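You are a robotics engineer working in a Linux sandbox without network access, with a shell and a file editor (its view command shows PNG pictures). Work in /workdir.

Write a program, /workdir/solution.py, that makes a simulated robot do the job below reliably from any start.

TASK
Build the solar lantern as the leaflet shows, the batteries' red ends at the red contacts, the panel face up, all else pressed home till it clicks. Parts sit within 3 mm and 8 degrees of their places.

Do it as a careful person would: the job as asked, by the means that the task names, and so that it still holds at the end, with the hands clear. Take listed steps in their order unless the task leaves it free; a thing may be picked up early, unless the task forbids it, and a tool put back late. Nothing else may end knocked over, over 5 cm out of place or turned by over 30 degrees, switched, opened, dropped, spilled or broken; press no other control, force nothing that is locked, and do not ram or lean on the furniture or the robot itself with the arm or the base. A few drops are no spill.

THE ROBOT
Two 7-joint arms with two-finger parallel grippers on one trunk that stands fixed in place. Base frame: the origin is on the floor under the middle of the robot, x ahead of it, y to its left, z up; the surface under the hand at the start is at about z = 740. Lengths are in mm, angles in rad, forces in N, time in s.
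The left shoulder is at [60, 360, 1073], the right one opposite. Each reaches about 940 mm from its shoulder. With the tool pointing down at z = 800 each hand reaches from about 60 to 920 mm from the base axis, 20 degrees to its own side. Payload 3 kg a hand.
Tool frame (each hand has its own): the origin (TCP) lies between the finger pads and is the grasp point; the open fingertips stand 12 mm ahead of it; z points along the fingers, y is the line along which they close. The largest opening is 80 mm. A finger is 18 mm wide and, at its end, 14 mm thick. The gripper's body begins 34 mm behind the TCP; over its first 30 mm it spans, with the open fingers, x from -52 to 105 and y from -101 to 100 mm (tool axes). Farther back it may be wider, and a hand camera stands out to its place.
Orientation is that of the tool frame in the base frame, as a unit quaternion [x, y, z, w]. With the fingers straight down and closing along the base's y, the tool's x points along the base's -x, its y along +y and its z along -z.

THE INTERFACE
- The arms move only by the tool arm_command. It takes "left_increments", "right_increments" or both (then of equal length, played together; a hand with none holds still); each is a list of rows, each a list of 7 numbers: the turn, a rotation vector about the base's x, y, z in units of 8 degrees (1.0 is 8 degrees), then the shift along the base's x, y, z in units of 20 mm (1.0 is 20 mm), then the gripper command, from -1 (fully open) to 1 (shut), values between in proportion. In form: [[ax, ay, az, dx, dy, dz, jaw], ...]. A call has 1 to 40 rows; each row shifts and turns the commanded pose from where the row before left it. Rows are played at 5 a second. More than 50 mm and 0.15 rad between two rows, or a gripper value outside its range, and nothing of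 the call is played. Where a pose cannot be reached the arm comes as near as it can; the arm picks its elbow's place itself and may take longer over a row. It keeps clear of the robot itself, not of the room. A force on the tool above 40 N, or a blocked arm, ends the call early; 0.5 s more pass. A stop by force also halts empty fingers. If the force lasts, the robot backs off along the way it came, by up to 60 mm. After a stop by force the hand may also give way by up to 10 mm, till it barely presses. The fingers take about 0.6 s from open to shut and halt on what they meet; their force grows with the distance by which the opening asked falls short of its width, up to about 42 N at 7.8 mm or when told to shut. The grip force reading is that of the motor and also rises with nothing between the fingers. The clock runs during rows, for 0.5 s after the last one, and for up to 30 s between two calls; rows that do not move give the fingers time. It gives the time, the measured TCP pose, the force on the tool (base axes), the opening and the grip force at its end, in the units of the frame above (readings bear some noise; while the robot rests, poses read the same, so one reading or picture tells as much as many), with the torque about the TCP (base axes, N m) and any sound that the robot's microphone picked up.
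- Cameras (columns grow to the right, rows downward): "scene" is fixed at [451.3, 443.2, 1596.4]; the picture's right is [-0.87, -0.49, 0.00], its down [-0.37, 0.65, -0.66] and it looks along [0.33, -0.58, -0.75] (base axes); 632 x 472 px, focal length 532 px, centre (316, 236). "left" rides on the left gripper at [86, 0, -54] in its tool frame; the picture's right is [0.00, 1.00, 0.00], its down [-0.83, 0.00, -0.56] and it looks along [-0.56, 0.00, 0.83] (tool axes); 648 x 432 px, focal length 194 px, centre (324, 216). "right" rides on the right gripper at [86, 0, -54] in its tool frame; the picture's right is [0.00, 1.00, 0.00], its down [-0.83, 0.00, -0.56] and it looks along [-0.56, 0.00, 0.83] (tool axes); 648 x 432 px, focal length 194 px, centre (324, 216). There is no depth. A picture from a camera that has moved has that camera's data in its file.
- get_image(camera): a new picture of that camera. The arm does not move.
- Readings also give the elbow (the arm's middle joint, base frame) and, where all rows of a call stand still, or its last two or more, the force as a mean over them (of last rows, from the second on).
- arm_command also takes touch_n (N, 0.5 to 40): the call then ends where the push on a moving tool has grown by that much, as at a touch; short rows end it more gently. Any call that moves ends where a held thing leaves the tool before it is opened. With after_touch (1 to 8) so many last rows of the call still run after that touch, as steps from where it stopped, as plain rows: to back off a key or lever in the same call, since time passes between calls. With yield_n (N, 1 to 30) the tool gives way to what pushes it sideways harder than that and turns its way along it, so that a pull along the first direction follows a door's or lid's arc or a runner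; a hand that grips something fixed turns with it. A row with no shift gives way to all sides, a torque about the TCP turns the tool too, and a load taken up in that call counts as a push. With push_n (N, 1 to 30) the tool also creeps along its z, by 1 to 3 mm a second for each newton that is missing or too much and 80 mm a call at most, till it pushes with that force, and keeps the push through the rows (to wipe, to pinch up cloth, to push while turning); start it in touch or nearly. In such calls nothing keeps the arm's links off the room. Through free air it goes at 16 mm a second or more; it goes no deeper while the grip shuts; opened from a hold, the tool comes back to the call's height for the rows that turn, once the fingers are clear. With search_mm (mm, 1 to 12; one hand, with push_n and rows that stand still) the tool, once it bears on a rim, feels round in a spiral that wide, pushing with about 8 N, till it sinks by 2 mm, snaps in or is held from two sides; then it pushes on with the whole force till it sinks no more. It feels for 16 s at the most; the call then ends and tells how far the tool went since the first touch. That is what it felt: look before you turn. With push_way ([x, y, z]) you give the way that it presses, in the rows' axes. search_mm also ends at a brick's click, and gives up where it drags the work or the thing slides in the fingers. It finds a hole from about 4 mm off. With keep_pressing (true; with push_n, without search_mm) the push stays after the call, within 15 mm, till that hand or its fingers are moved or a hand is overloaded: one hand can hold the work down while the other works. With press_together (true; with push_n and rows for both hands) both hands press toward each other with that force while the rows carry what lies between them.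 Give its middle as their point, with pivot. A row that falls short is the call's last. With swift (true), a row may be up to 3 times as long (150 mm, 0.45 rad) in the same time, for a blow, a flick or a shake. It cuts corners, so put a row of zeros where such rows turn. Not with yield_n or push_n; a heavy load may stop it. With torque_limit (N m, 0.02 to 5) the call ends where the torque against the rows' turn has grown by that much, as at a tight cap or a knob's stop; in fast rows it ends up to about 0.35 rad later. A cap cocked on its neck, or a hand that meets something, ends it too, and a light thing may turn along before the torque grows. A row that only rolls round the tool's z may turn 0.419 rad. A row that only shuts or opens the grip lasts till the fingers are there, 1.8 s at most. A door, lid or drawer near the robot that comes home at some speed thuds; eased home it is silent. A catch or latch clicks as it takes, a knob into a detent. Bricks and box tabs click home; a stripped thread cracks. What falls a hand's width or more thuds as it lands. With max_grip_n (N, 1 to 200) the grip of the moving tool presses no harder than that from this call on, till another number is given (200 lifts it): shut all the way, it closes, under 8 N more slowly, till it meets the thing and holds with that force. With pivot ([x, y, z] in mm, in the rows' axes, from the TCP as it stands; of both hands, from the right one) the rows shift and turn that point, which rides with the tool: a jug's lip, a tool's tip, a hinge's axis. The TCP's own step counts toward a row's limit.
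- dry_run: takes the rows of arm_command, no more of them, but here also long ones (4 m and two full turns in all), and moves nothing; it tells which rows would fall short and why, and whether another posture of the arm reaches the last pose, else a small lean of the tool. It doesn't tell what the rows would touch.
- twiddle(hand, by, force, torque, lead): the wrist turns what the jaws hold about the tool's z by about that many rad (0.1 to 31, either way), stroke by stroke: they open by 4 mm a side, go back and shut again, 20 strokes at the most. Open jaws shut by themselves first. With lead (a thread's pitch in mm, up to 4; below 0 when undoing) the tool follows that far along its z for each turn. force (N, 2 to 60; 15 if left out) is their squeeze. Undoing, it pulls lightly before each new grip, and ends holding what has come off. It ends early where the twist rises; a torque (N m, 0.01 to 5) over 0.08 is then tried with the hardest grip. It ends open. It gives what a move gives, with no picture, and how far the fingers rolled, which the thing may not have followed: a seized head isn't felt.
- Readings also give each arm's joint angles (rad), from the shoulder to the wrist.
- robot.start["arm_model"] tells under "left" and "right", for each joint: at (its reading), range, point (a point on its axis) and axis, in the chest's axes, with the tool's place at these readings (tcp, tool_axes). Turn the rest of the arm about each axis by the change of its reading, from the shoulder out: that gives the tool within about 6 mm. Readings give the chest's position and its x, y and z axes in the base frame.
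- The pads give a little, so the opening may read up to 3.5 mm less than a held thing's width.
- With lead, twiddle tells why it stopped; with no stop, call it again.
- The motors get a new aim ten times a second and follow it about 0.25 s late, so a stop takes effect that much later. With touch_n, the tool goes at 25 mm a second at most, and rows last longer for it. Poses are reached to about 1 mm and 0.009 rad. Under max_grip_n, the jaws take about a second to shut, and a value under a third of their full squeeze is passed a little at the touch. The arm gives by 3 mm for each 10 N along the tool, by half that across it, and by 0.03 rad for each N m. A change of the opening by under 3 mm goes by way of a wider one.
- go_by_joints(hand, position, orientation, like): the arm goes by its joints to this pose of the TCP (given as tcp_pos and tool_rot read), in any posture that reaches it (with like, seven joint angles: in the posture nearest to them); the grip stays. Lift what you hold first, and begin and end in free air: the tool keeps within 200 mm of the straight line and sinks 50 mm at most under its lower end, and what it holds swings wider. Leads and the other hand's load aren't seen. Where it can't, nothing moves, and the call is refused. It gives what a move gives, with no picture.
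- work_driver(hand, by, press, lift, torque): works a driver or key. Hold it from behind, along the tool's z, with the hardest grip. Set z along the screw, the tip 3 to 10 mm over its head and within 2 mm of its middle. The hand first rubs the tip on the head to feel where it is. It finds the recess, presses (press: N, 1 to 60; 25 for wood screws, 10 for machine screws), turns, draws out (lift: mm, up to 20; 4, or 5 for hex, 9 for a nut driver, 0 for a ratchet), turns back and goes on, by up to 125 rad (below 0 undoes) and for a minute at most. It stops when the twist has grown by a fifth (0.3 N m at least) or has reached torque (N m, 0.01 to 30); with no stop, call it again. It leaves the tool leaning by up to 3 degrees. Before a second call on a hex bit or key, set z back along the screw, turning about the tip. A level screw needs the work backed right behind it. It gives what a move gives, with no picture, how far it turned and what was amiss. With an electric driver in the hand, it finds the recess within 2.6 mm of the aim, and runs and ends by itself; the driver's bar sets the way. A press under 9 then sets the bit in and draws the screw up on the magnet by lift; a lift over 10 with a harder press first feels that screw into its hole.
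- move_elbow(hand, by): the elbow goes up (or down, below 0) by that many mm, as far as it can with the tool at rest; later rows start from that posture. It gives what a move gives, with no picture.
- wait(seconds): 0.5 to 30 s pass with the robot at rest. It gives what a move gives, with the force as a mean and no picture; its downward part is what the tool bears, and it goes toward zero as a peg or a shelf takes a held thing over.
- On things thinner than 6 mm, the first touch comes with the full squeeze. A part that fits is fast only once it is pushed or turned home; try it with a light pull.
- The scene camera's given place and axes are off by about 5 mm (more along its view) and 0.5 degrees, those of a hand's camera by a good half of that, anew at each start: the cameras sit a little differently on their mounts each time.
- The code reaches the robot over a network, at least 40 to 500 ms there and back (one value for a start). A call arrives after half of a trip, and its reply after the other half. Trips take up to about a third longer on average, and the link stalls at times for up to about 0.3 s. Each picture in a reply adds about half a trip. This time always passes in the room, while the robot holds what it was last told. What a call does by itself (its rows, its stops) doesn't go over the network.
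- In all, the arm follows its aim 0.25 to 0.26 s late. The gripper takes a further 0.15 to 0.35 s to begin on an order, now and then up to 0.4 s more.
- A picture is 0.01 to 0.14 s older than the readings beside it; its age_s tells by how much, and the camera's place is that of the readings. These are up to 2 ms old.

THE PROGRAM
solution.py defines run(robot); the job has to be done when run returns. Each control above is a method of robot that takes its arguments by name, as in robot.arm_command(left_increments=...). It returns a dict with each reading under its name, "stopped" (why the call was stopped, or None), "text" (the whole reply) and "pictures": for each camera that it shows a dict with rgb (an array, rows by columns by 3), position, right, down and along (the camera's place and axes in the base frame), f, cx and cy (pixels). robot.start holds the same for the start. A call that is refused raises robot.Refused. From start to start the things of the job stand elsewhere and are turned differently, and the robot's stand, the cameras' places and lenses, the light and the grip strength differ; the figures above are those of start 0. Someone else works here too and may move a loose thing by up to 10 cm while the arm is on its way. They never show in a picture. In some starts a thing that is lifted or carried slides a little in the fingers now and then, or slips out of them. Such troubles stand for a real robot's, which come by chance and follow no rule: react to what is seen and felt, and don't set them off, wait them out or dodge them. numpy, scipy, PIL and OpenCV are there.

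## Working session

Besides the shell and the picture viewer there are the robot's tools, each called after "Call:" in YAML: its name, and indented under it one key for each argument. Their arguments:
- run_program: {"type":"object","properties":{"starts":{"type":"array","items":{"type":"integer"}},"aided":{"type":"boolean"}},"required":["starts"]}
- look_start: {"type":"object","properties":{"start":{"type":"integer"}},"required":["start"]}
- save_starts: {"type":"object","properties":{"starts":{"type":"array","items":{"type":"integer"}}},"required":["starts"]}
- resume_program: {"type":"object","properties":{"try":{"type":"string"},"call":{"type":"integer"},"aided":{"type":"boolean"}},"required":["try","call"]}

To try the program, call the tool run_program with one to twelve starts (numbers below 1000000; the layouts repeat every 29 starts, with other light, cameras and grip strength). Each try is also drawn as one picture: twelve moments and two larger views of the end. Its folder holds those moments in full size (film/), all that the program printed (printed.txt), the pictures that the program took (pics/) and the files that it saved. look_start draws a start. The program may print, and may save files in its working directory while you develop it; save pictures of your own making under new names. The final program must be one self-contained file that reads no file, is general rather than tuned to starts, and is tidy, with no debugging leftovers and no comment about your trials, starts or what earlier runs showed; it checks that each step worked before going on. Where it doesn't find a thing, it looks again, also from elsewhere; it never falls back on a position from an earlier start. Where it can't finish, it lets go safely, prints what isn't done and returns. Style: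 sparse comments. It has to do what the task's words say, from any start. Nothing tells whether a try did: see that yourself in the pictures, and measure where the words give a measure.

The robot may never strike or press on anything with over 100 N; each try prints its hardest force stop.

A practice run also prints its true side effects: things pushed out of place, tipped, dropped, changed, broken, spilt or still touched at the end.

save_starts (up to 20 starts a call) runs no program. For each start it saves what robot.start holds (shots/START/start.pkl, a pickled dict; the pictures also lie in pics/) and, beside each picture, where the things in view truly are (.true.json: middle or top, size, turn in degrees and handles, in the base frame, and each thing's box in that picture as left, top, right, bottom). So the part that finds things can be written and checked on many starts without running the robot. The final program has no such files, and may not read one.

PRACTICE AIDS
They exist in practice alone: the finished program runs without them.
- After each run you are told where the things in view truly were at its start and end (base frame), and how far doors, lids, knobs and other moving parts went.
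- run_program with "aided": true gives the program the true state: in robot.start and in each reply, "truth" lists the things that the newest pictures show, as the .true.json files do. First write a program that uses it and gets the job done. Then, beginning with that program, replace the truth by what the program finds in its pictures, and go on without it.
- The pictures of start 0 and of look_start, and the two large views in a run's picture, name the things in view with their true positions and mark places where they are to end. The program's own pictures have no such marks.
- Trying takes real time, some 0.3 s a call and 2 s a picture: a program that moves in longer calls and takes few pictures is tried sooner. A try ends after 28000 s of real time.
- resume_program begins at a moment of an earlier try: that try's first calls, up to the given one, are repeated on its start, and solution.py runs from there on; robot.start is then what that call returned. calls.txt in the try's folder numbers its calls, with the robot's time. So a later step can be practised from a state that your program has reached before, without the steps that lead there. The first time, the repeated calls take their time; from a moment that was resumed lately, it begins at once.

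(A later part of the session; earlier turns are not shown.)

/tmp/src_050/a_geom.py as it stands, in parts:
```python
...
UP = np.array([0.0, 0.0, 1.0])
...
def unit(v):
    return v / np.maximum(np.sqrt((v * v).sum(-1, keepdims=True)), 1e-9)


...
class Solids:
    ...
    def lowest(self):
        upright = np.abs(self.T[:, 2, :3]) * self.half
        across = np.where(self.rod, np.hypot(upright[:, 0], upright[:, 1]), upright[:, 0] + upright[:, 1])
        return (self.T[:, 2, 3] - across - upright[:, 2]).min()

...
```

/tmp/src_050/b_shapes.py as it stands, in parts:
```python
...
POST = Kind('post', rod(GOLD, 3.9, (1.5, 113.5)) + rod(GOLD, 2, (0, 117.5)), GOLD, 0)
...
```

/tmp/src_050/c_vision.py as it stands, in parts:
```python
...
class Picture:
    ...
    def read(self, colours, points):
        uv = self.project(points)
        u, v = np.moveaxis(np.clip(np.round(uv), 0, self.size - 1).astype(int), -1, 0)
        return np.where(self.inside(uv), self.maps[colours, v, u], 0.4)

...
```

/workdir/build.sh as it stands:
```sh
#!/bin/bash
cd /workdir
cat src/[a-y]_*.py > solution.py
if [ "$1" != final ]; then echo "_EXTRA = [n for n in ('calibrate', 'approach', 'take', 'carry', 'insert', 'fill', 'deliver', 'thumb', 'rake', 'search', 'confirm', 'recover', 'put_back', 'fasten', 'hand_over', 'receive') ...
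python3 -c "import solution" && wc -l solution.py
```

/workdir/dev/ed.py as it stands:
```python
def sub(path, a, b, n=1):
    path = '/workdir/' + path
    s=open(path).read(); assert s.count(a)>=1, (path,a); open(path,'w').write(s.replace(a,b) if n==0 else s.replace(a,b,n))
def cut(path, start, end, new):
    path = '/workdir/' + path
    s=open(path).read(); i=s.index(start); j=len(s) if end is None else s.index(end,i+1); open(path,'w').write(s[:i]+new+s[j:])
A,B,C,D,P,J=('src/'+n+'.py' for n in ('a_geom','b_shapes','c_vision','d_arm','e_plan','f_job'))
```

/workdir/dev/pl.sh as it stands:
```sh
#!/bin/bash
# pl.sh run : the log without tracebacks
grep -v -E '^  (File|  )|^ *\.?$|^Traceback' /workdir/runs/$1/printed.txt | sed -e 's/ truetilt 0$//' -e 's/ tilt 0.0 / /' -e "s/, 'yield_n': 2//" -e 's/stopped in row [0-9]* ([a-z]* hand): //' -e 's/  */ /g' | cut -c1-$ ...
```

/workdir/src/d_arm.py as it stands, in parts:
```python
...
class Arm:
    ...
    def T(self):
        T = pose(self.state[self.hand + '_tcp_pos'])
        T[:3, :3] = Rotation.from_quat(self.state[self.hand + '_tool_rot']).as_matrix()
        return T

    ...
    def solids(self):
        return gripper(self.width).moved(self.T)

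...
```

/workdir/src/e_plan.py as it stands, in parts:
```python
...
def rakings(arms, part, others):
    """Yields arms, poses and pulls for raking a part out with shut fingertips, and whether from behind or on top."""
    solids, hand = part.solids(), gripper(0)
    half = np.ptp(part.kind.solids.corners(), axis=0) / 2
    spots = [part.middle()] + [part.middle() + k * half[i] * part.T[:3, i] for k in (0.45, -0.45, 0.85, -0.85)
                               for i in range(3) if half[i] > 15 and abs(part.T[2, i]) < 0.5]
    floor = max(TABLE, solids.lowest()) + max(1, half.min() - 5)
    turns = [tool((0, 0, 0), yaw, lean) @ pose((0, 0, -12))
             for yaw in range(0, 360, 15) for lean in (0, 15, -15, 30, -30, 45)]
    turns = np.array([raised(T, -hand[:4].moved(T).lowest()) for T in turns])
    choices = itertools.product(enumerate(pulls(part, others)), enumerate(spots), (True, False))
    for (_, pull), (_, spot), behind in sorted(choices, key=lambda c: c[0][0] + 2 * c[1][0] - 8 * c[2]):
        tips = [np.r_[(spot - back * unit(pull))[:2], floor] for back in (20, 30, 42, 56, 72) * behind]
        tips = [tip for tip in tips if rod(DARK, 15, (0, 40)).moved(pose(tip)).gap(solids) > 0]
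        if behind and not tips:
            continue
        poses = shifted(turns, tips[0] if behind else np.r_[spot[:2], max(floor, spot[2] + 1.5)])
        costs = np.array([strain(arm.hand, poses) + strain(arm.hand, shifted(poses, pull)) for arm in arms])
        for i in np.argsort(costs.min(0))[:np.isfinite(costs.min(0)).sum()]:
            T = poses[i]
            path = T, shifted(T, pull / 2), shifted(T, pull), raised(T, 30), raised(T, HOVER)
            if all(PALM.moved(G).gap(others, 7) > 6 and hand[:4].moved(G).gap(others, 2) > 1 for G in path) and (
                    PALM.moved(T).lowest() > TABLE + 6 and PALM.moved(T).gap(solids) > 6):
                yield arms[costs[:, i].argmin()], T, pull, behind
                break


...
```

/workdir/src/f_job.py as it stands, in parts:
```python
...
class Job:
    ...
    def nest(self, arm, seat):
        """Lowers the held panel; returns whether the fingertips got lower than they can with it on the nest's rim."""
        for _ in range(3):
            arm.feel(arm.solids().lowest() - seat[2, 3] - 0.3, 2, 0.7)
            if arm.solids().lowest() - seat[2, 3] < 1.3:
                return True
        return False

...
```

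```bash
cd /workdir; N=2300 python3 dev/sm.py 057; grep -l "Not done" runs/057*/printed.txt
```

```text
057_start82  |BAr tP* |BAr tP* U |LAl t*P |SHl t C(T,0.86,2.2) U [shade] t4* |POr tP* |POr t*P |POr t*P |POr t*P |ROr t C(T,0.91,2.3) [roof ] t11* |PVr t N(T 0.32) C(T,0.28,3.5) SQT |FRr t C(T,0.92,1.7) [panel] t* END 668|781
057_start85  |BAr tP* |BAlR t |BAr tP* |LAr tP* |SHl t C(T,0.78,2.0) [shade] t3* U |POr t*P |POr t*P |POr t*P |POr t*P |ROr t C(T,0.84,1.5) [roof ] t11*pp [lamp ] t* [roof ] t10 [shade] t6* |PVr tt N(T 0.24) C(T,0.51,1.9) |FRr t C(T,0.89,1.3) [panel] tt* END 742|849
057_start86  |BAr tP* |BAr tP* |LAl t*P |SHl t C(T,0.85,2.3) [shade] t6* U |POr t*P |POr slid(1,19,-0°) t*P |POr t*P |POr tP* |ROr h(roof a 0.97) |ROr t C(T,0.92,2.0) [roof ] t5* |PVr s0.53 t N(T 0.34) C(T,0.49,1.2) |FRr t C(T,0.96,2.0) [panel] t* END 676|788
057_start87  |BAr tP* |BAr tP* |LAr tP* |SHl t3 C(T,0.65,2.3) [shade] t3* |POr tP* |POr {DROP #190T} !carry the post slipped out! tu0.90 h(post a 0.41) FOUND(68.2) |POr t*P |POr tP* NOPLAN t3 tu0.81 h(post a 0.00) FOUND(69.5) RAKED True NOPLAN t3 tu0.83 h(post a 0.00) FOUND(69.5) RAKED True NOPLAN t3 tu0.80 h(post a 0.00) FOUND(69.4) RAKED True NOPLAN t3 tu0.83 h(post a 0.00) FOUND(69.9) RAKED True NOPLAN t3 tu0.84 h(post a 0.28) FOUND(69.6) RAKED True NOPLAN t3 tu0.89 h(post a 0.00) FOUND(69.9) RAKED True NOPLAN t3 tu0.91 h(post a 0.00) FOUND(69.4) RAKED True NOPLAN t3 tu0.84 h(post a 0.40) FOUND(70.3) RAKED True NOPLAN t3 tu0.87 h(post a 0.37) FOUND(70.0) RAKED True NOPLAN t3 tu0.87 h(post a 0.00) FOUND(70.4) RAKED True !approach the post does not stay put! NOPLAN t3 tu0.87 h(post a 0.43) FOUND(70.0) RAKED True NOPLAN t3 tu0.89 h(post a 0.00) FOUND(70.3) RAKED True NOPLAN t3 tu0.86 h(post a 0.00) FOUND(71.1) RAKED True NOPLAN tt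 tu0.87 h(post a 0.00) FOUND(71.0) RAKED True NOPLAN t3 tu0.66 h(post a 0.00) FOUND(79.0) RAKED True |POrR {DROP #562} !take the post slipped out! tu0.73 h(post a 0.00) FOUND(78.1) NOPLAN tt tu0.74 h(post a 0.00) FOUND(79.4) RAKED True NOPLAN tt tu0.75 h(post a 0.00) FOUND(78.4) RAKED True NOPLAN tt tu0.75 h(post a 0.47) FOUND(77.3) RAKED True NOPLAN tt tu0.72 h(post a 0.00) FOUND(76.9) RAKED True |POrR slid(-2,1,5°) t |POr tP* |ROr t C(T,0.86,2.3) [roof ] t6* |PVr t N(T 0.22) C(T,0.47,2.5) |FRr t C(T,0.89,1.9) [panel] tt* END 1778|1873
057_start88  |BAlR t |BAr tP* |BAr tP* |LAl tP* |SHlR t |SHr t4 C(T,0.73,2.3) [shade] tt* |POr t*P |POr tP* U |POr tP* |POr tP* |ROr t C(T,0.84,1.7) [roof ] t4* |PVr t3 N(F 1.33) ttppt* N(F 2.14) t3 N(F 6.04) !insert the solar panel slipped out! tu0.70 h(solar p 0.00) FOUND(6.2) SQT tu0.70 h(solar p 0.00) FOUND(2.7) [lamp ] t10 [roof ] t10 [shade] t* |FRr t C(T,0.87,1.6) [panel] tt* END 1064|1179
057_start89  |BAr !carry the battery slipped out! tu0.88 h(battery a 0.00) FOUND(5.1) [batte] t14* U |BAl tP* U |LAl t*P |SHl t C(T,0.87,2.6) [shade] t* |POr t*P |POr t*P |POr t*P |POr tP* |ROr t C(T,0.85,1.6) [roof ] t4* |PVr {DROP #326} !carry the solar panel slipped out! tu0.71 h(solar p 0.00) FOUND(10.4) {#364pp} SQF tu0.72 h(solar p 0.00) FOUND(5.6) |PVr {#401*} s0.5 t3 N(F 2.79) t N(T 0.30) C(T,0.46,2.3) [lamp ] t10 [roof ] t10 [shade] t* |FRr t C(T,0.96,2.1) [panel] t* END 894|992
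057_start90  |BAr tP* U |BAl tP* U |LAr tPP* |SHl t7 C(T,0.80,2.9) [shade] t4* |POr t*P |POr tP* |POr tP* |POr tP* |ROr t C(T,0.82,1.8) [roof ] tt* |PVr s0.57 tpp N(T 1.25) C(T,0.63,0.9) {#359*} SQT [lamp ] t10 [roof ] t8pt* [shade] t4* |FRr t5 C(T,0.89,2.5) [panel] tt* U END 743|885
057_start91  h(shade a 0.87) |BAr tP* U |BAr !take the battery slipped out! tu0.88 h(battery a 0.00) FOUND(0.1) U |BAr tP* |LAl h(post h 0.32) t*P |SHl t C(T,0.89,2.0) [shade] tt* |POr t*P |POr t*P U |POr t*P |POr tP* |ROr t C(T,0.92,1.8) [roof ] t6* |PVr t N(T 0.16) C(T,0.41,3.5) {#387p} SQT [lamp ] t* |FRr t C(T,0.84,1.7) [panel] tt* END 732|847
057_start92  h(shade a 0.83) |BAr tP* |BAr tP* |LAl h(lamp u 0.93) NOPLAN t3 tu0.90 h(lamp u 0.94) FOUND(0.0) RAKED True U |LAr t*P |SHl t3 C(T,0.81,2.9) [shade] t4* |POr t*P |POr tP* |POr t*P |POr t*P |ROr t C(T,0.86,1.9) [roof ] t11* |PVr t N(T 0.12) C(T,0.59,2.4) |FRr t C(T,0.90,2.3) [panel] t* END 797|898
057_start93  |BAr tP* |BAr tP* |LAr t*P |SHl t C(T,0.91,1.9) [shade] tt* U |POr t*P |POr slid(-2,-7,-0°) t*P |POr t*P |POr t*P |ROr t C(T,0.85,2.0) [roof ] t6p* [lamp ] t* |PVr t N(T 0.23) C(T,0.64,1.5) |FRr t C(T,0.94,2.1) [panel] t* END 675|762
057_start94  |BAr tP* U |BAlR t |BAr tP* |LAl t*P |SHl t C(T,0.85,1.7) [shade] tt* |POr t*P |POr t*P |POr t*P |POr t*P |ROr t C(T,0.88,1.1) [roof ] t9* |PVr s0.56 t N(T 0.10) C(T,0.50,1.5) |FRr t C(T,0.90,1.6) [panel] tt* END 681|804
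057_start95  |BAr tP* |BAl tP* |LAl t*P |SHl t C(T,0.87,2.5) [shade] tt* U |POr t*P |POr tP* |POr t*P |POr tP* |ROr {DROP #271} !carry the roof slipped out! tu0.87 h(roof a 0.55) FOUND(180.0) |ROrR h(panel f 0.91) |ROrR t slid(2,33,-126°) t |ROl t C(T,0.82,1.8) [roof ] t8* U |PVr s0.57 t N(T 0.65) C(T,0.60,0.8) |FRr t C(T,0.87,2.4) [panel] t* END 793|921
```

```bash
cd /workdir; dev/pl.sh 057_start88 190 | sed -n '/PLAN solar panel/,/FILLED solar/p' | head -70
```

```text
[672|798] PLAN solar panel right last=True cost 2.2 lean 5 then 5 tilted 0 to [ 792.7 -116.6 870.3] call 357
[675|802] pic 87 sure 0.92 parts rest at [683.9 101.7 747.5] yaw -84.7 tilt 0.0
[678|805] pic 88 sure 0.91 parts rest at [684.3 101.4 747.5] yaw -83.9 tilt 0.0
[679|807] #363 r {'touch_n': 4} at [687.7, 56.4, 767.8] F [0.1, 0.2, -0.7] w 60.3 
[692|818] pic 89 sure 0.93 foot at [ 793.3 -116.7 756.5] yaw -101.7 tilt 0.0
[700|829] watch [(array([792.1, 42. , 945.1]), -90, 40)] worker -12
[700|832] pic 91 foot 0.85 at [ 792.9 -116.7 756.5] yaw -101.5 tilt 0.0
[700|832] held 0.66 w 42.8 slid [-0. 0. 0.] [ 0. 0. -0.] solar panel at [ 792. -117.1 921.8] yaw -101.6 tilt 0.1
[704|838] pic 93 foot 0.86 at [ 792.9 -116.6 756.5] yaw -101.6 tilt 0.0
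[704|838] held 0.63 w 42.8 slid [-0. 0. 0.] [ 0. 0. -0.] solar panel at [ 792.4 -116.9 886.1] yaw -101.6 tilt 0.1
[707|844] #379 r {'touch_n': 2} at [792.2, -116.1, 884.4] F [0.1, -0.2, 0.0] w 42.9 touch;
[710|846] #380 r {'touch_n': 2} at [792.2, -116.1, 884.4] F [0.4, 0.9, 1.1] w 42.9 touch; 
[712|847] #381 r {'touch_n': 2} at [792.0, -116.2, 884.4] F [0.8, 0.0, -0.2] w 42.9 touch; 
[713|847] NESTED False tips 1.33
[716|854] pic 95 foot 0.83 at [ 793. -116.5 756.5] yaw -101.6 tilt 0.0
[716|854] held 0.65 w 42.9 slid [-0. 0. 0.] [ 0. 0. -0.] solar panel at [ 793. -115.5 885.8] yaw -101.6 tilt 0.2
[719|861] #387 r {'touch_n': 2} at [793.3, -117.0, 885.6] F [0.0, 0.1, -0.2] w 42.9 touch;
[722|863] #388 r {'touch_n': 2} at [793.5, -116.8, 885.3] F [-0.9, -0.1, 0.2] w 42.9 pop, pop touch; 
a joint popped open; it will be pressed home again
[724|865] #389 r {'touch_n': 2} at [793.4, -116.7, 885.2] F [-0.3, -0.4, 0.1] w 42.9 snap touch; 
[725|865] NESTED False tips 2.14
[728|871] pic 97 foot 0.85 at [ 793. -116.6 756.5] yaw -101.8 tilt 0.0
[728|871] held 0.61 w 42.9 slid [-0. 0. 0.] [ 0. 0. -0.] solar panel at [ 793.3 -116.1 886.3] yaw -101.6 tilt 0.2
[731|875] #395 r {'touch_n': 2} at [790.1, -116.0, 889.2] F [-0.5, 0.9, -0.2] w 42.9 touch; 
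[732|878] #396 r {'touch_n': 2} at [790.1, -116.7, 889.1] F [0.1, -0.9, 0.7] w 42.9 touch; 
[734|880] #397 r {'touch_n': 2} at [790.1, -116.6, 889.1] F [-0.5, -0.1, 0.8] w 42.9 touch; 
[736|880] NESTED False tips 6.04
[737|883] TROUBLE in insert the solar panel slipped out
the solar panel slipped out; trying again
[800|949] tumbled 0.70 pic 105 from [ 792.3 -117.5 879.1] solar panel at [ 792. -115. 875.] yaw 81.9 tilt 6.2
[800|949] hunt 0.00 solar panel at [ 792. -115. 875.] yaw 81.9 tilt 6.2
[800|949] RETRIEVED solar panel at [ 792. -115. 875.] yaw 81.9 tilt 6.2
[820|962] #432 r {'touch_n': 4} at [794.0, -116.7, 878.5] F [0.5, 0.7, 0.1] w 79.7 
[824|967] #433 r {'max_grip_n': 3, 'yield_n': 1} at [793.9, -116.6, 878.9] F [-1.2, -0.2, 0.8] w 43.9 
[832|970] #435 r {'max_grip_n': 200} at [793.9, -116.6, 878.8] F [-0.2, -0.9, 0.0] w 60.1 
[840|976] #438 r {'touch_n': 4} at [793.3, -117.2, 879.4] F [0.2, -0.5, 0.6] w 79.8 
[843|982] #439 r {'max_grip_n': 3, 'yield_n': 1} at [793.2, -116.9, 879.2] F [-0.2, -0.1, 1.2] w 43.7 
[850|984] #441 r {'max_grip_n': 200} at [793.2, -116.9, 879.3] F [0.8, -0.6, -1.0] w 60.0 
[854|985] SQUARED True
[900|1034] tumbled 0.70 pic 113 from [ 792.4 -116.1 878.4] solar panel at [ 792.9 -115.7 872.7] yaw -12.2 tilt 2.7
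[900|1034] hunt 0.00 solar panel at [ 792.9 -115.7 872.7] yaw -12.2 tilt 2.7
[900|1034] RETRIEVED solar panel at [ 792.9 -115.7 872.7] yaw 77.8 tilt 2.7
[900|1034] THUMB lamp unit 3.5
[922|1049] #470 r {'touch_n': 2} at [748.4, -107.2, 783.8] F [-0.2, 0.7, 0.3] w 0.2 touch;
[926|1051] #471 r {'touch_n': 2} at [747.9, -107.7, 783.3] F [-0.5, -0.5, -1.1] w 0.2 touch; 
[927|1052] #472 r {'touch_n': 2} at [748.0, -107.4, 783.5] F [-0.4, 0.7, -0.5] w 0.2 touch; 
[929|1054] #473 r {'touch_n': 2.5} at [748.1, -107.4, 783.5] F [-0.9, -0.7, 0.0] w 0.2 touch; 
[930|1056] #474 r {'touch_n': 2.5} at [748.0, -107.7, 783.4] F [-0.5, -0.2, 0.1] w 0.2 touch; 
[932|1057] #475 r {'touch_n': 3} at [748.0, -107.6, 783.4] F [-1.2, -0.7, 0.4] w 0.2 touch; 
[933|1059] #476 r {'touch_n': 3} at [747.7, -108.4, 782.8] F [-0.6, -0.8, -0.3] w 0.2 touch; 
[935|1061] #477 r {'touch_n': 3} at [747.9, -108.0, 783.1] F [-0.4, 0.1, -0.7] w 0.2 touch; 
[937|1063] #478 r {'touch_n': 3.5} at [748.3, -107.8, 783.2] F [0.0, -1.0, -0.3] w 0.2 touch; 
[939|1065] #479 r {'touch_n': 3.5} at [748.4, -107.6, 783.2] F [0.6, 0.3, -1.0] w 0.2 touch; 
[943|1067] THUMB roof 3.5
[951|1073] #484 r {'touch_n': 2} at [794.0, -116.0, 872.5] F [-0.2, -0.3, 1.1] w 67.8 touch;
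[955|1075] #485 r {'touch_n': 2} at [793.7, -116.2, 872.5] F [-0.4, 0.1, 0.5] w 67.8 touch; 
[956|1076] #486 r {'touch_n': 2} at [792.5, -116.2, 872.7] F [-0.5, 0.5, 1.2] w 67.8 touch; 
[958|1078] #487 r {'touch_n': 2.5} at [792.6, -116.1, 872.7] F [0.7, -0.5, -0.2] w 67.8 touch; 
[960|1080] #488 r {'touch_n': 2.5} at [792.7, -116.1, 872.7] F [0.0, -0.4, 0.4] w 67.8 touch; 
[961|1083] #489 r {'touch_n': 3} at [793.5, -116.1, 872.5] F [-0.4, 0.5, 0.7] w 67.9 touch; 
[963|1084] #490 r {'touch_n': 3} at [793.6, -116.3, 872.6] F [-0.1, -0.6, 0.2] w 67.8 touch; 
[965|1087] #491 r {'touch_n': 3} at [792.8, -116.7, 872.7] F [-1.1, 0.0, 0.6] w 67.9 touch; 
[967|1090] #492 r {'touch_n': 3.5} at [792.9, -116.3, 872.7] F [0.2, -0.4, 0.7] w 67.8 touch; 
[969|1092] #493 r {'touch_n': 3.5} at [793.0, -116.3, 872.7] F [0.5, 0.2, 0.2] w 67.8 touch; 
[974|1094] THUMB shade 3.5
[980|1100] #498 r {'touch_n': 2} at [752.8, -107.5, 810.0] F [0.4, -0.4, 0.3] w 0.0 snap touch;
[987|1102] FILLED solar panel snaps 11 pops 2
```

```bash
cd /workdir; dev/pl.sh 057_start87 170 | sed -n '/NOPLAN/,$p' | grep -v "hunt\|tumbled\|NOPLAN\|RAKED" | head -80
```

```text
[447|554] #277 r {'touch_n': 2} at [842.0, -198.6, 774.0] F [0.3, 0.5, 0.1] w 0.1 
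[456|555] #278 r {'touch_n': 2} at [842.5, -198.8, 763.2] F [-0.3, -0.5, 0.8] w 0.1 touch;
[458|558] #279 r {'push_n': 2.5, 'yield_n': 4, 'touch_n': 12} at [809.6, -216.5, 754.1] F [-0.5, -0.7, 1.8] w 0.1 touch;
[483|583] RETRIEVED post at [ 836.8 -148.4 763.4] yaw 94.7 tilt 69.5
[496|599] #295 r {'touch_n': 2} at [840.7, -198.7, 769.8] F [-0.7, 0.4, 0.4] w 0.0 
[505|602] #296 r {'touch_n': 2} at [840.9, -199.0, 763.4] F [-0.1, -0.3, 0.2] w 0.0 touch; 
[507|607] #297 r {'push_n': 2.5, 'yield_n': 4, 'touch_n': 12} at [780.6, -232.6, 754.0] F [-1.1, 0.2, 0.7] w 0.0 
[534|632] RETRIEVED post at [ 835.7 -148.3 763.9] yaw 74.9 tilt 69.5
[548|653] #313 r {'touch_n': 2} at [838.0, -198.8, 770.0] F [0.0, -0.3, -0.9] w 0.0 
[556|655] #314 r {'touch_n': 2} at [838.1, -198.7, 763.5] F [0.6, 0.2, 0.7] w 0.0 touch; 
[558|660] #315 r {'push_n': 2.5, 'yield_n': 4, 'touch_n': 12} at [797.4, -223.0, 754.1] F [0.0, 0.1, 0.5] w 0.0 touch;
[584|687] RETRIEVED post at [ 834.8 -148.8 764.4] yaw 98.3 tilt 69.4
[598|704] #331 r {'touch_n': 2} at [836.8, -198.7, 771.8] F [-0.5, -0.4, 0.1] w 0.0 
[606|705] #332 r {'touch_n': 2} at [837.1, -199.4, 763.6] F [0.5, 0.1, 0.7] w 0.0 touch; 
[608|711] #333 r {'push_n': 2.5, 'yield_n': 4, 'touch_n': 12} at [776.4, -232.9, 754.4] F [0.3, 1.3, 0.8] w 0.0 
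[636|738] RETRIEVED post at [ 834.5 -149. 762.9] yaw 62.6 tilt 69.9
[648|754] #349 r {'touch_n': 2} at [835.6, -199.9, 768.6] F [-0.2, -0.5, -0.5] w 0.3 
[657|756] #350 r {'touch_n': 2} at [835.3, -199.7, 763.4] F [-0.3, 0.0, -0.4] w 0.3 touch; 
[659|761] #351 r {'push_n': 2.5, 'yield_n': 4, 'touch_n': 12} at [775.9, -233.5, 754.4] F [2.4, 2.8, 2.9] w 0.3 
[686|788] RETRIEVED post at [ 833.6 -151. 764.1] yaw 90.1 tilt 69.6
[710|814] #368 r {'touch_n': 2} at [834.2, -182.2, 780.6] F [-0.3, 0.7, 0.9] w 0.0 
[719|815] #369 r {'touch_n': 2} at [834.4, -182.8, 770.7] F [-0.1, -0.2, -0.2] w 0.0 touch;
[722|821] #370 r {'push_n': 2.5, 'yield_n': 4, 'touch_n': 12} at [781.8, -234.6, 755.1] F [-1.7, -0.8, 1.9] w 0.0 touch;
[746|846] RETRIEVED post at [ 833.4 -149.9 763.8] yaw 90.9 tilt 69.9
[761|865] #386 r {'touch_n': 2} at [834.5, -201.0, 770.2] F [-0.3, -0.1, -0.2] w 0.2 
[770|866] #387 r {'touch_n': 2} at [834.1, -200.7, 763.1] F [0.5, -0.2, -0.3] w 0.2 touch; 
[772|870] #388 r {'push_n': 2.5, 'yield_n': 4, 'touch_n': 12} at [806.6, -229.2, 754.3] F [-0.4, -0.7, 0.7] w 0.2 touch;
[792|891] RETRIEVED post at [ 833. -150.5 764.1] yaw 72.1 tilt 69.4
[806|906] #404 r {'touch_n': 2} at [834.0, -201.5, 769.6] F [-0.6, 0.9, -0.9] w 0.1 
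[814|908] #405 r {'touch_n': 2} at [834.1, -201.7, 762.6] F [0.4, -0.4, 0.2] w 0.1 touch; 
[816|912] #406 r {'push_n': 2.5, 'yield_n': 4, 'touch_n': 12} at [807.8, -228.1, 754.1] F [0.3, 0.0, 0.4] w 0.1 touch;
[842|936] RETRIEVED post at [ 832.6 -151.4 763.3] yaw 90.0 tilt 70.3
[865|959] #423 r {'touch_n': 2} at [832.9, -182.7, 777.4] F [-0.1, -0.2, 0.8] w 0.0 
[874|961] #424 r {'touch_n': 2} at [833.0, -182.7, 770.5] F [-0.7, 0.0, -0.4] w 0.0 touch; 
[876|965] #425 r {'push_n': 2.5, 'yield_n': 4, 'touch_n': 12} at [795.3, -220.7, 755.1] F [-1.2, -1.2, 1.1] w 0.0 touch;
[899|985] RETRIEVED post at [ 832.2 -151.2 763.8] yaw 90.0 tilt 70.0
[922|1007] #442 r {'touch_n': 2} at [833.0, -183.0, 779.8] F [0.0, 0.0, 0.2] w 0.0 
[931|1009] #443 r {'touch_n': 2} at [832.4, -183.0, 770.1] F [-0.5, 0.5, 0.2] w 0.0 touch;
[934|1015] #444 r {'push_n': 2.5, 'yield_n': 4, 'touch_n': 12} at [762.3, -253.6, 755.1] F [-2.0, 0.5, 2.5] w 0.0 touch;
[960|1035] RETRIEVED post at [ 832.4 -150.4 763.3] yaw 76.4 tilt 70.4
[960|1035] TROUBLE in approach the post does not stay put
the post does not stay put; trying again
[984|1057] #464 r {'touch_n': 2} at [832.5, -198.1, 767.2] F [-0.3, -0.2, -0.1] w 0.0 
[993|1058] #465 r {'touch_n': 2} at [833.0, -197.9, 765.7] F [0.7, -1.0, 0.2] w 0.0 touch; 
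[994|1063] #466 r {'push_n': 2.5, 'yield_n': 4, 'touch_n': 12} at [756.9, -274.4, 752.2] F [-0.9, 0.9, 1.8] w 0.0 
[1026|1087] RETRIEVED post at [ 832.1 -150.5 763.3] yaw 76.7 tilt 70.0
[1040|1104] #482 r {'touch_n': 2} at [831.8, -198.6, 767.4] F [-1.1, 0.5, -0.2] w 0.0 
[1048|1106] #483 r {'touch_n': 2} at [832.2, -198.6, 765.5] F [1.1, -1.3, 1.0] w 0.0 touch; 
[1050|1115] #484 r {'push_n': 2.5, 'yield_n': 4, 'touch_n': 12} at [756.2, -273.9, 752.3] F [2.5, 1.9, 1.5] w 0.0 
[1081|1140] RETRIEVED post at [ 831.6 -150.9 763.5] yaw 112.0 tilt 70.3
[1104|1165] #501 r {'touch_n': 2} at [831.2, -182.2, 778.8] F [0.7, 0.2, -0.1] w 0.0 
[1113|1167] #502 r {'touch_n': 2} at [831.5, -182.6, 770.3] F [-0.5, -0.7, 0.9] w 0.0 touch; 
[1115|1172] #503 r {'push_n': 2.5, 'yield_n': 4, 'touch_n': 12} at [789.7, -224.8, 755.1] F [-1.0, -0.6, 0.3] w 0.0 touch;
[1139|1194] RETRIEVED post at [ 831.5 -149.9 762.6] yaw 58.7 tilt 71.1
[1152|1209] #519 r {'touch_n': 2} at [831.2, -198.2, 765.9] F [-0.2, -0.2, 0.1] w 0.0 touch;
[1161|1214] #520 r {'push_n': 2.5, 'yield_n': 4, 'touch_n': 12} at [754.9, -273.3, 752.4] F [1.6, 3.0, 2.9] w 0.0 
[1192|1241] RETRIEVED post at [ 831. -151.1 762.5] yaw 67.3 tilt 71.0
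[1214|1269] #537 r {'touch_n': 2} at [830.6, -182.7, 775.8] F [0.0, -0.2, 0.5] w 0.0 
[1223|1271] #538 r {'touch_n': 2} at [830.3, -182.8, 766.7] F [-0.2, 0.3, 1.3] w 0.0 touch;
[1226|1278] #539 r {'push_n': 2.5, 'yield_n': 4, 'touch_n': 12} at [783.8, -230.6, 755.3] F [-0.3, -0.3, 0.3] w 0.0 touch;
[1250|1303] RETRIEVED post at [ 831.8 -151. 756.9] yaw 76.0 tilt 79.0
[1250|1315] PLAN post right last=False cost 46.1 lean 11 then 0 tilted 90 to [532.3 -95.5 743.9] call 553
[1264|1317] pic 131 sure 0.90 post at [ 831.7 -150.3 756.9] yaw 76.7 tilt 79.0
[1266|1319] pic 132 sure 0.92 post at [ 830.7 -150.7 756.9] yaw 75.4 tilt 79.0
[1267|1322] #559 r {'touch_n': 4} at [828.9, -202.4, 758.5] F [-0.1, -0.3, 0.2] w 22.1 
[1272|1326] #562 r {} at [829.4, -203.1, 786.1] F [-0.8, -0.6, 0.1] w 0.1 the held thing left the tool; the comma
[1274|1326] TROUBLE in take the post slipped out
the post slipped out; trying again
[1299|1355] RETRIEVED post at [ 831.7 -148.6 754.5] yaw 49.7 tilt 78.1
[1312|1374] #581 r {'touch_n': 2} at [831.5, -198.2, 763.0] F [-0.5, -0.7, -0.2] w 0.0 touch;
[1318|1378] #582 r {'push_n': 2.5, 'yield_n': 4, 'touch_n': 12} at [815.2, -228.7, 754.4] F [-0.8, 0.0, 0.3] w 0.0 
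[1344|1405] RETRIEVED post at [ 831. -151. 754.5] yaw 91.8 tilt 79.4
[1358|1420] #598 r {'touch_n': 2} at [830.1, -201.1, 762.6] F [-0.7, -0.1, 0.3] w 0.2 touch;
[1365|1423] #599 r {'push_n': 2.5, 'yield_n': 4, 'touch_n': 12} at [812.5, -230.7, 754.6] F [-1.2, -0.2, -0.6] w 0.2 
[1390|1448] RETRIEVED post at [ 831.3 -152.4 753.1] yaw 62.0 tilt 78.4
[1413|1473] #616 r {'touch_n': 2} at [831.2, -185.2, 766.6] F [-1.7, 0.1, 1.5] w 0.0 touch;
[1420|1477] #617 r {'push_n': 2.5, 'yield_n': 4, 'touch_n': 12} at [783.0, -234.0, 755.1] F [-2.0, -1.5, 1.5] w 0.0 touch;
[1444|1503] RETRIEVED post at [ 830.8 -153.5 755.7] yaw 95.4 tilt 77.3
[1458|1518] #633 r {'touch_n': 2} at [829.9, -183.1, 765.6] F [1.0, 0.1, 0.9] w 0.0 touch;
[1465|1522] #634 r {'push_n': 2.5, 'yield_n': 4, 'touch_n': 12} at [795.4, -217.4, 754.2] F [0.4, 0.3, -0.4] w 0.0 touch;
```

View /workdir/runs/057_start87/film.png

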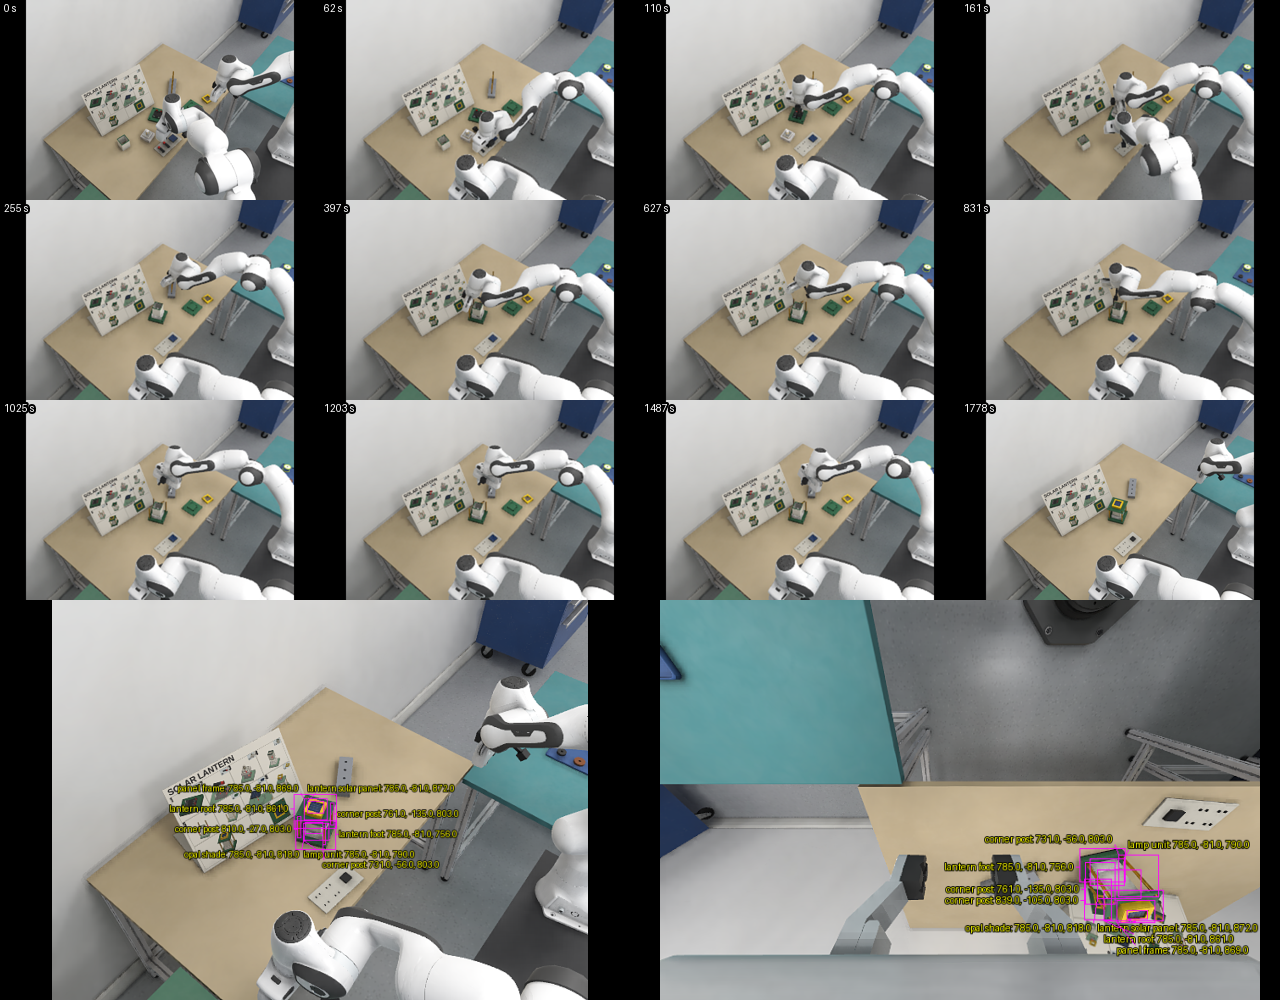

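```bash
cd /workdir; cat > /tmp/e1.py <<'E'
exec(open('dev/ed.py').read())
sub(J, "if arm.solids().lowest() - seat[2, 3] < 1.3:", "if arm.solids().lowest() - seat[2, 3] < 1.8:")
sub(P, """    choices = itertools.product(enumerate(pulls(part, others)), enumerate(spots), (True, False))
    for (_, pull), (_, spot), behind in sorted(choices, key=lambda c: c[0][0] + 2 * c[1][0] - 8 * c[2]):
""", """    # A fingertip on top of a post slides off it unless it draws it lengthwise.
    slip = 50 * unit(np.cross(UP, part.T[:3, 2])) * (part.kind is POST)
    choices = [(i + 2 * j + (-8 if behind else abs(unit(pull) @ slip)), pull, spot, behind)
               for i, pull in enumerate(pulls(part, others)) for j, spot in enumerate(spots) for behind in (True, False)]
    for _, pull, spot, behind in sorted(choices, key=lambda choice: choice[0]):
""")
E
python3 /tmp/e1.py; awk 'length>120 {print FILENAME": "FNR}' src/*.py; cat dev/mkres.py; dev/pl.sh 057_start87 150 | grep -B14 -m1 NOPLAN
```

```text
src/e_plan.py: 153
# mkres.py run shot [kind]: writes /tmp/x.py that takes up the state of that shot
exec(open('/workdir/dev/lib.py').read())
run,i=sys.argv[1],int(sys.argv[2]); S=shots(run); s=S[i]
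cams={h:[(q['fix'].tolist(),q['offset'].tolist(),np.array(q['tint']).tolist()) for q in S[:i+1] if q['cam']==h][-1] for h in HANDS}
things=[(n,T.tolist(),c) for n,T,c,h in s['things']]
open('/tmp/x.py','w').write(f'''
def _resume(job):
    kinds = {{k.name: k for k in list(_NAMES.values()) + [LEAFLET]}}; things = {things}; cams = {cams}
    job.things = [Thing(kinds[n], np.array(T)) for n, T, c in things]
    for t, (n, T, c) in zip(job.things, things):
        if c is not None: t.ride(job.things[c]); t.clicked = t.carrier.kind is FOOT
    job.foot = next(t for t in job.things if t.kind is FOOT)
    job.foot.load.sort(key=lambda t: [k for k, _ in STEPS].index(t.kind))
    for a in job.arms: a.camera.fix, a.camera.offset, a.camera.tint = map(np.array, cams[a.hand]); a.camera.count = 50
    used = [inv(job.foot.T) @ t.T for t in job.foot.load]
    job.steps = [s for s in STEPS if not any(np.linalg.norm(s[1][:3, 3] - u[:3, 3]) < 1 for u in used)]
    job.link.snaps = sum(t.kind.press > 0 for t in job.foot.load)
    for t in job.things:
        if t.kind is job.steps[0][0] and not t.carrier: job.retrieve(t, [])
Job.survey = _resume
''')
print('call',s['call'])
[397|488] PLAN post right last=True cost 6.0 lean 15 then 15 tilted 0 to [ 760.7 -135. 744. ] call 247
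[401|491] pic 64 sure 0.85 post holder at [ 856.7 -332. 752.5] yaw 122.7 tilt 0.0
[402|493] pic 65 sure 0.85 post holder at [ 856.7 -332.1 752.5] yaw 122.7 tilt 0.0
[403|496] #253 r {'touch_n': 4} at [889.4, -381.7, 851.6] F [0.6, 0.5, 0.3] w 22.5 
[413|506] pic 66 sure 0.91 foot at [785.4 -80.2 756.5] yaw -69.6 tilt 0.0
[418|512] watch [(array([681.2, 4.1, 900.7]), -60, 40)] worker 35
[418|515] pic 68 foot 0.88 at [785.6 -80.2 756.5] yaw -69.9 tilt 0.0
[418|515] held 0.95 w 7.3 slid [-0.3 0.1 -0.7] [-0.1 -0.1 -0. ] post at [ 761.4 -135.2 944.9] yaw 154.9 tilt 0.2
[422|523] pic 70 foot 0.87 at [786. -80.5 756.5] yaw -70.0 tilt 0.0
[422|523] held 0.97 w 7.3 slid [-0.4 -0.3 -0.3] [ 0.1 -0.2 -0.1] post at [ 761.7 -133.7 823.8] yaw 154.9 tilt 0.4
[425|527] #268 r {'touch_n': 3} at [761.4, -133.6, 859.0] F [0.4, -0.4, 0.2] w 7.3 touch; 
[426|530] #269 r {'push_n': 10} at [761.6, -134.5, 848.2] F [-3.3, -1.8, 8.4] w 7.3 snap 
[429|533] #270 r {'push_n': 1} at [761.1, -134.5, 848.2] F [-0.2, -0.2, 0.8] w 7.3 
[439|539] FILLED post snaps 7 pops 0
[439|543] NOPLAN
```

```bash
cd /workdir; cat > /tmp/e1.py <<'E'
exec(open('dev/ed.py').read())
sub(P, """    choices = [(i + 2 * j + (-8 if behind else abs(unit(pull) @ slip)), pull, spot, behind)
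               for i, pull in enumerate(pulls(part, others)) for j, spot in enumerate(spots) for behind in (True, False)]
""", """    choices = [(i + 2 * j + (-8 if behind else abs(unit(pull) @ slip)), pull, spot, behind)
               for i, pull in enumerate(pulls(part, others))
               for j, spot in enumerate(spots) for behind in (True, False)]
""")
E
python3 /tmp/e1.py; python3 dev/mkres.py 057_start87 73; ./build.sh /tmp/x.py
```

```text
call 289
2049 solution.py
```

Call:
resume_program:
  try: "057_start87"
  call: 289
  aided: true

```text
start 87: the program ran to its end; ended at 2972 s after 924 calls; force stops 0; side effects: none; picture: runs/058_start87/film.png
truly, at the start (base frame, mm): lantern foot middle [786.0, -81.0, 756.0], turned -69.0 degrees; lantern solar panel middle [599.0, 0.0, 756.0], turned -95.0 degrees; red-ended battery middle [609.0, 104.0, 753.0], turned -5.0 degrees; red-ended battery middle [605.0, 59.0, 753.0], turned -5.0 degrees; lamp unit middle [734.0, 83.0, 774.0], turned -82.0 degrees; opal shade middle [805.0, 220.0, 776.0], turned -104.0 degrees; corner post middle [824.0, -282.0, 804.0], turned -57.0 degrees; corner post middle [846.0, -315.0, 804.0], turned -57.0 degrees; corner post middle [867.0, -349.0, 804.0], turned -57.0 degrees; corner post middle [889.0, -383.0, 804.0], turned -57.0 degrees; lantern roof middle [646.0, -276.0, 754.0], turned -92.0 degrees; panel frame middle [607.0, -407.0, 748.0], turned -105.0 degrees; parts rest middle [603.0, 44.0, 747.0], turned -95.0 degrees
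truly, at the end (base frame, mm): lantern foot middle [785.0, -81.0, 756.0], turned -69.0 degrees; lantern solar panel middle [599.0, 0.0, 756.0], turned -95.0 degrees; red-ended battery middle [771.0, -86.0, 767.0], turned -69.0 degrees; red-ended battery middle [800.0, -75.0, 767.0], turned -70.0 degrees; lamp unit middle [785.0, -81.0, 790.0], turned -70.0 degrees; opal shade middle [785.0, -81.0, 818.0], turned -160.0 degrees; corner post middle [839.0, -105.0, 803.0], turned -39.0 degrees; corner post middle [845.0, -161.0, 753.0], turned 27.0 degrees; corner post middle [810.0, -27.0, 803.0], turned -40.0 degrees; corner post middle [761.0, -135.0, 803.0], turned -25.0 degrees; lantern roof middle [646.0, -276.0, 754.0], turned -92.0 degrees; panel frame middle [607.0, -407.0, 748.0], turned -105.0 degrees
                                                                                                                                                                                                                                                                                                                                                                                                                                                                                                                                                                                                                                                                                                                                                                                                                                                                                                                                                                                                                                                                                                                                                                                                                                                                                                                                                                                                                                                                                                                                                                                                                                      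                                                                                                                                                                                                                                                                                                                                                                                                                                                                                                                                                                                                                                                                                                                                                                                                                                                                                                                                                            .
```

```bash
cd /workdir; N=1200 python3 dev/sm.py 058; dev/pl.sh 058_start87 190 | grep -v "hunt\|tumbled\|NOPLAN\|RAKED" | head -48; echo ...; dev/pl.sh 058_start87 190 | tail -12
```

```text
058_start87  tu0.85 h(post a 0.00) FOUND(68.8 [ 0.3 -0.2 -0.3] yaw -0.0 truetilt 68) NOPLAN t3 tu0.82 h(post a 0.00) FOUND(69.1 [ 0.6 0.8 -1.4] yaw 0.0 truetilt 68) RAKED True NOPLAN t3 tu0.82 h(post a 0.00) FOUND(68.9 [ 0.5 0.8 -0.7] yaw 0.0 truetilt 68) RAKED True NOPLAN t3 tu0.85 h(post a 0.00) FOUND(68.9 [ 0.4 0.4 -0.2] yaw -0.0 truetilt 68) RAKED True NOPLAN t3 tu0.84 h(post a 0.00) FOUND(69.2 [ 0.6 0.8 -0.8] yaw -0.0 truetilt 68) RAKED True NOPLAN t3 tu0.82 h(post a 0.00) FOUND(69.0 [ 0.7 -0.3 -0.8] yaw -0.0 truetilt 68) RAKED True NOPLAN t3 tu0.84 h(post a 0.00) FOUND(68.9 [ 0.7 0.4 -0.8] yaw -0.0 truetilt 68) RAKED True NOPLAN t3 tu0.82 h(post a 0.00) FOUND(69.4 [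 0.5 1.1 -0.2] yaw 0.0 truetilt 68) RAKED True NOPLAN t3 tu0.81 h(post a 0.00) FOUND(70.0 [ 0.9 -0.2 -1.6] yaw -0.0 truetilt 68) RAKED True NOPLAN t3 tu0.79 h(post a 0.00) FOUND(69.5 [ 0.8 0.6 -1.4] yaw 0.0 truetilt 68) RAKED True NOPLAN t3 tu0.83 h(post a 0.00) FOUND(69.1 [ 0.7 0.5 -1.5] yaw -0.0 truetilt 68) RAKED True !approach the post does not stay put! NOPLAN t3 tu0.80 h(post a 0.00) FOUND(69.1 [ 0.6 0.5 -1.2] yaw -0.0 truetilt 68) RAKED True NOPLAN t3 tu0.83 h(post a 0.00) FOUND(68.6 [ 0.5 0.4 -0.6] yaw -0.0 truetilt 68
[496|471] RETRIEVED post at [ 836.3 -148.2 764.7] yaw 98.7 tilt 68.8 ERR [ 0.3 -0.2 -0.3] yaw -0.0 truetilt 68
[510|489] #15 r {'touch_n': 2} at [839.9, -199.0, 771.2] F [-0.5, 0.2, -0.3] w 0.2 
[518|491] #16 r {'touch_n': 2} at [840.4, -199.1, 763.2] F [0.4, 0.4, 1.0] w 0.2 touch; 
[521|494] #17 r {'push_n': 2.5, 'yield_n': 4, 'touch_n': 12} at [840.9, -232.8, 754.3] F [0.4, 3.4, 3.6] w 0.2 
[545|520] RETRIEVED post at [ 836.6 -148.2 763.6] yaw 120.1 tilt 69.1 ERR [ 0.6 0.8 -1.4] yaw 0.0 truetilt 68
[559|540] #33 r {'touch_n': 2} at [839.7, -197.8, 769.7] F [-0.3, -0.4, 0.6] w 0.0 
[568|542] #34 r {'touch_n': 2} at [839.7, -198.0, 763.8] F [-0.3, 0.3, 0.3] w 0.0 touch; 
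[570|544] #35 r {'push_n': 2.5, 'yield_n': 4, 'touch_n': 12} at [840.1, -232.7, 754.1] F [-1.1, 2.6, 3.5] w 0.0 
[595|564] RETRIEVED post at [ 836.5 -148.2 764.3] yaw 119.9 tilt 68.9 ERR [ 0.5 0.8 -0.7] yaw 0.0 truetilt 68
[609|580] #51 r {'touch_n': 2} at [839.8, -198.8, 771.9] F [0.4, 1.0, -0.2] w 0.0 
[618|582] #52 r {'touch_n': 2} at [840.0, -199.2, 763.2] F [0.2, -0.1, 0.3] w 0.0 touch; 
[620|584] #53 r {'push_n': 2.5, 'yield_n': 4, 'touch_n': 12} at [840.1, -229.7, 754.2] F [-0.7, -1.1, 0.7] w 0.0 touch;
[645|605] RETRIEVED post at [ 836.4 -148.6 764.8] yaw 105.3 tilt 68.9 ERR [ 0.4 0.4 -0.2] yaw -0.0 truetilt 68
[659|627] #69 r {'touch_n': 2} at [839.6, -199.4, 772.4] F [-0.6, -0.5, -0.9] w 0.2 
[667|629] #70 r {'touch_n': 2} at [840.0, -198.8, 763.4] F [-0.2, 0.0, 0.3] w 0.2 touch;
[670|633] #71 r {'push_n': 2.5, 'yield_n': 4, 'touch_n': 12} at [840.4, -233.2, 754.2] F [-0.4, 4.8, 3.9] w 0.2 
[694|659] RETRIEVED post at [ 836.6 -148.2 764.2] yaw 105.4 tilt 69.2 ERR [ 0.6 0.8 -0.8] yaw -0.0 truetilt 68
[708|677] #87 r {'touch_n': 2} at [839.2, -198.2, 770.7] F [-1.2, 0.3, 0.5] w 0.1 
[717|680] #88 r {'touch_n': 2} at [839.5, -198.4, 763.7] F [-0.3, 0.0, 0.0] w 0.1 touch; 
[719|682] #89 r {'push_n': 2.5, 'yield_n': 4, 'touch_n': 12} at [839.9, -227.8, 754.0] F [0.5, 0.0, 0.5] w 0.1 touch;
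[743|706] RETRIEVED post at [ 836.7 -149.3 764.2] yaw 93.7 tilt 69.0 ERR [ 0.7 -0.3 -0.8] yaw -0.0 truetilt 68
[756|727] #105 r {'touch_n': 2} at [840.4, -199.3, 771.2] F [0.2, -0.4, 0.0] w 0.1 
[765|730] #106 r {'touch_n': 2} at [840.7, -199.5, 763.0] F [-1.0, -0.1, 0.2] w 0.1 touch; 
[767|733] #107 r {'push_n': 2.5, 'yield_n': 4, 'touch_n': 12} at [840.8, -233.3, 754.2] F [-0.4, 4.6, 4.8] w 0.1 
[793|762] RETRIEVED post at [ 836.7 -148.6 764.2] yaw 94.7 tilt 68.9 ERR [ 0.7 0.4 -0.8] yaw -0.0 truetilt 68
[806|785] #123 r {'touch_n': 2} at [840.6, -198.5, 771.7] F [-0.2, 0.2, 0.2] w 0.0 
[815|787] #124 r {'touch_n': 2} at [839.8, -198.3, 763.4] F [-0.5, 0.2, -0.2] w 0.0 touch; 
[817|791] #125 r {'push_n': 2.5, 'yield_n': 4, 'touch_n': 12} at [840.2, -228.1, 754.2] F [-0.4, 0.1, 0.5] w 0.0 touch;
[843|820] RETRIEVED post at [ 836.5 -147.9 764.8] yaw 87.5 tilt 69.4 ERR [ 0.5 1.1 -0.2] yaw 0.0 truetilt 68
[859|845] #141 r {'touch_n': 2} at [839.6, -198.7, 772.1] F [0.4, -0.1, 0.0] w 0.0 
[867|847] #142 r {'touch_n': 2} at [839.7, -198.4, 763.4] F [0.2, -0.2, 0.2] w 0.0 touch; 
[870|850] #143 r {'push_n': 2.5, 'yield_n': 4, 'touch_n': 12} at [840.1, -230.6, 754.0] F [-0.2, -0.5, 1.2] w 0.0 touch;
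[894|874] RETRIEVED post at [ 836.9 -149.2 763.4] yaw 93.8 tilt 70.0 ERR [ 0.9 -0.2 -1.6] yaw -0.0 truetilt 68
[908|892] #159 r {'touch_n': 2} at [840.8, -199.7, 769.7] F [0.0, 0.7, -0.3] w 0.1 
[916|893] #160 r {'touch_n': 2} at [840.3, -199.5, 763.0] F [-0.4, -0.3, 0.0] w 0.1 touch; 
[919|897] #161 r {'push_n': 2.5, 'yield_n': 4, 'touch_n': 12} at [840.6, -232.4, 754.4] F [-0.1, -0.7, 0.1] w 0.1 touch;
[943|926] RETRIEVED post at [ 836.8 -148.4 763.6] yaw 93.7 tilt 69.5 ERR [ 0.8 0.6 -1.4] yaw 0.0 truetilt 68
[956|948] #177 r {'touch_n': 2} at [840.4, -198.6, 769.8] F [-0.6, 1.1, 0.0] w 0.0 
[965|950] #178 r {'touch_n': 2} at [840.4, -199.0, 763.6] F [-0.2, -0.8, 1.2] w 0.0 touch; 
[967|953] #179 r {'push_n': 2.5, 'yield_n': 4, 'touch_n': 12} at [841.0, -233.0, 754.3] F [0.3, 1.5, 3.6] w 0.0 
[992|979] RETRIEVED post at [ 836.7 -148.5 763.5] yaw 93.8 tilt 69.1 ERR [ 0.7 0.5 -1.5] yaw -0.0 truetilt 68
[992|979] TROUBLE in approach the post does not stay put
the post does not stay put; trying again
[1005|994] #195 r {'touch_n': 2} at [840.5, -199.3, 769.8] F [-0.9, 0.7, -0.6] w 0.0 
[1013|996] #196 r {'touch_n': 2} at [840.3, -199.3, 763.3] F [0.6, -0.7, 0.5] w 0.0 touch; 
[1015|998] #197 r {'push_n': 2.5, 'yield_n': 4, 'touch_n': 12} at [841.2, -233.4, 754.3] F [-0.5, 5.2, 5.2] w 0.0 
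[1041|1023] RETRIEVED post at [ 836.6 -148.5 763.8] yaw 93.8 tilt 69.1 ERR [ 0.6 0.5 -1.2] yaw -0.0 truetilt 68
[1055|1039] #214 r {'touch_n': 2} at [840.7, -199.1, 770.5] F [0.0, -0.6, -0.9] w 0.0 
...
[2916|3204] NOPLAN
[2928|3227] #908 r {'touch_n': 2} at [856.2, -206.8, 761.5] F [-0.1, 0.8, -0.2] w 0.0 touch;
[2935|3235] #909 r {'push_n': 2.5, 'yield_n': 4, 'touch_n': 12} at [874.0, -273.4, 754.2] F [-0.5, 2.8, 2.9] w 0.0 
[2961|3262] tumbled 0.70 pic 203 from [ 846.1 -165.2 753.6] post at [ 845.7 -160.5 754.3] yaw 97.9 tilt 97.5 ERR [0.7 0.5 1.3] yaw 0.0 truetilt 81
[2961|3263] hunt 0.00 post at [ 845.7 -160.5 754.3] yaw 97.9 tilt 97.5 ERR [0.7 0.5 1.3] yaw 0.0 truetilt 81
[2961|3263] RETRIEVED post at [ 845.7 -160.5 754.3] yaw 97.9 tilt 82.5 ERR [0.7 0.5 1.3] yaw 0.0 truetilt 81
[2961|3263] RAKED True
[2961|3263] TROUBLE in approach the post does not stay put
the post does not stay put; trying again
[2961|3263] TROUBLE in fill the post does not stay put
Not done: post, roof, solar panel, panel frame (the post does not stay put)
[2972|3276] END pictures 204 calls 924
```

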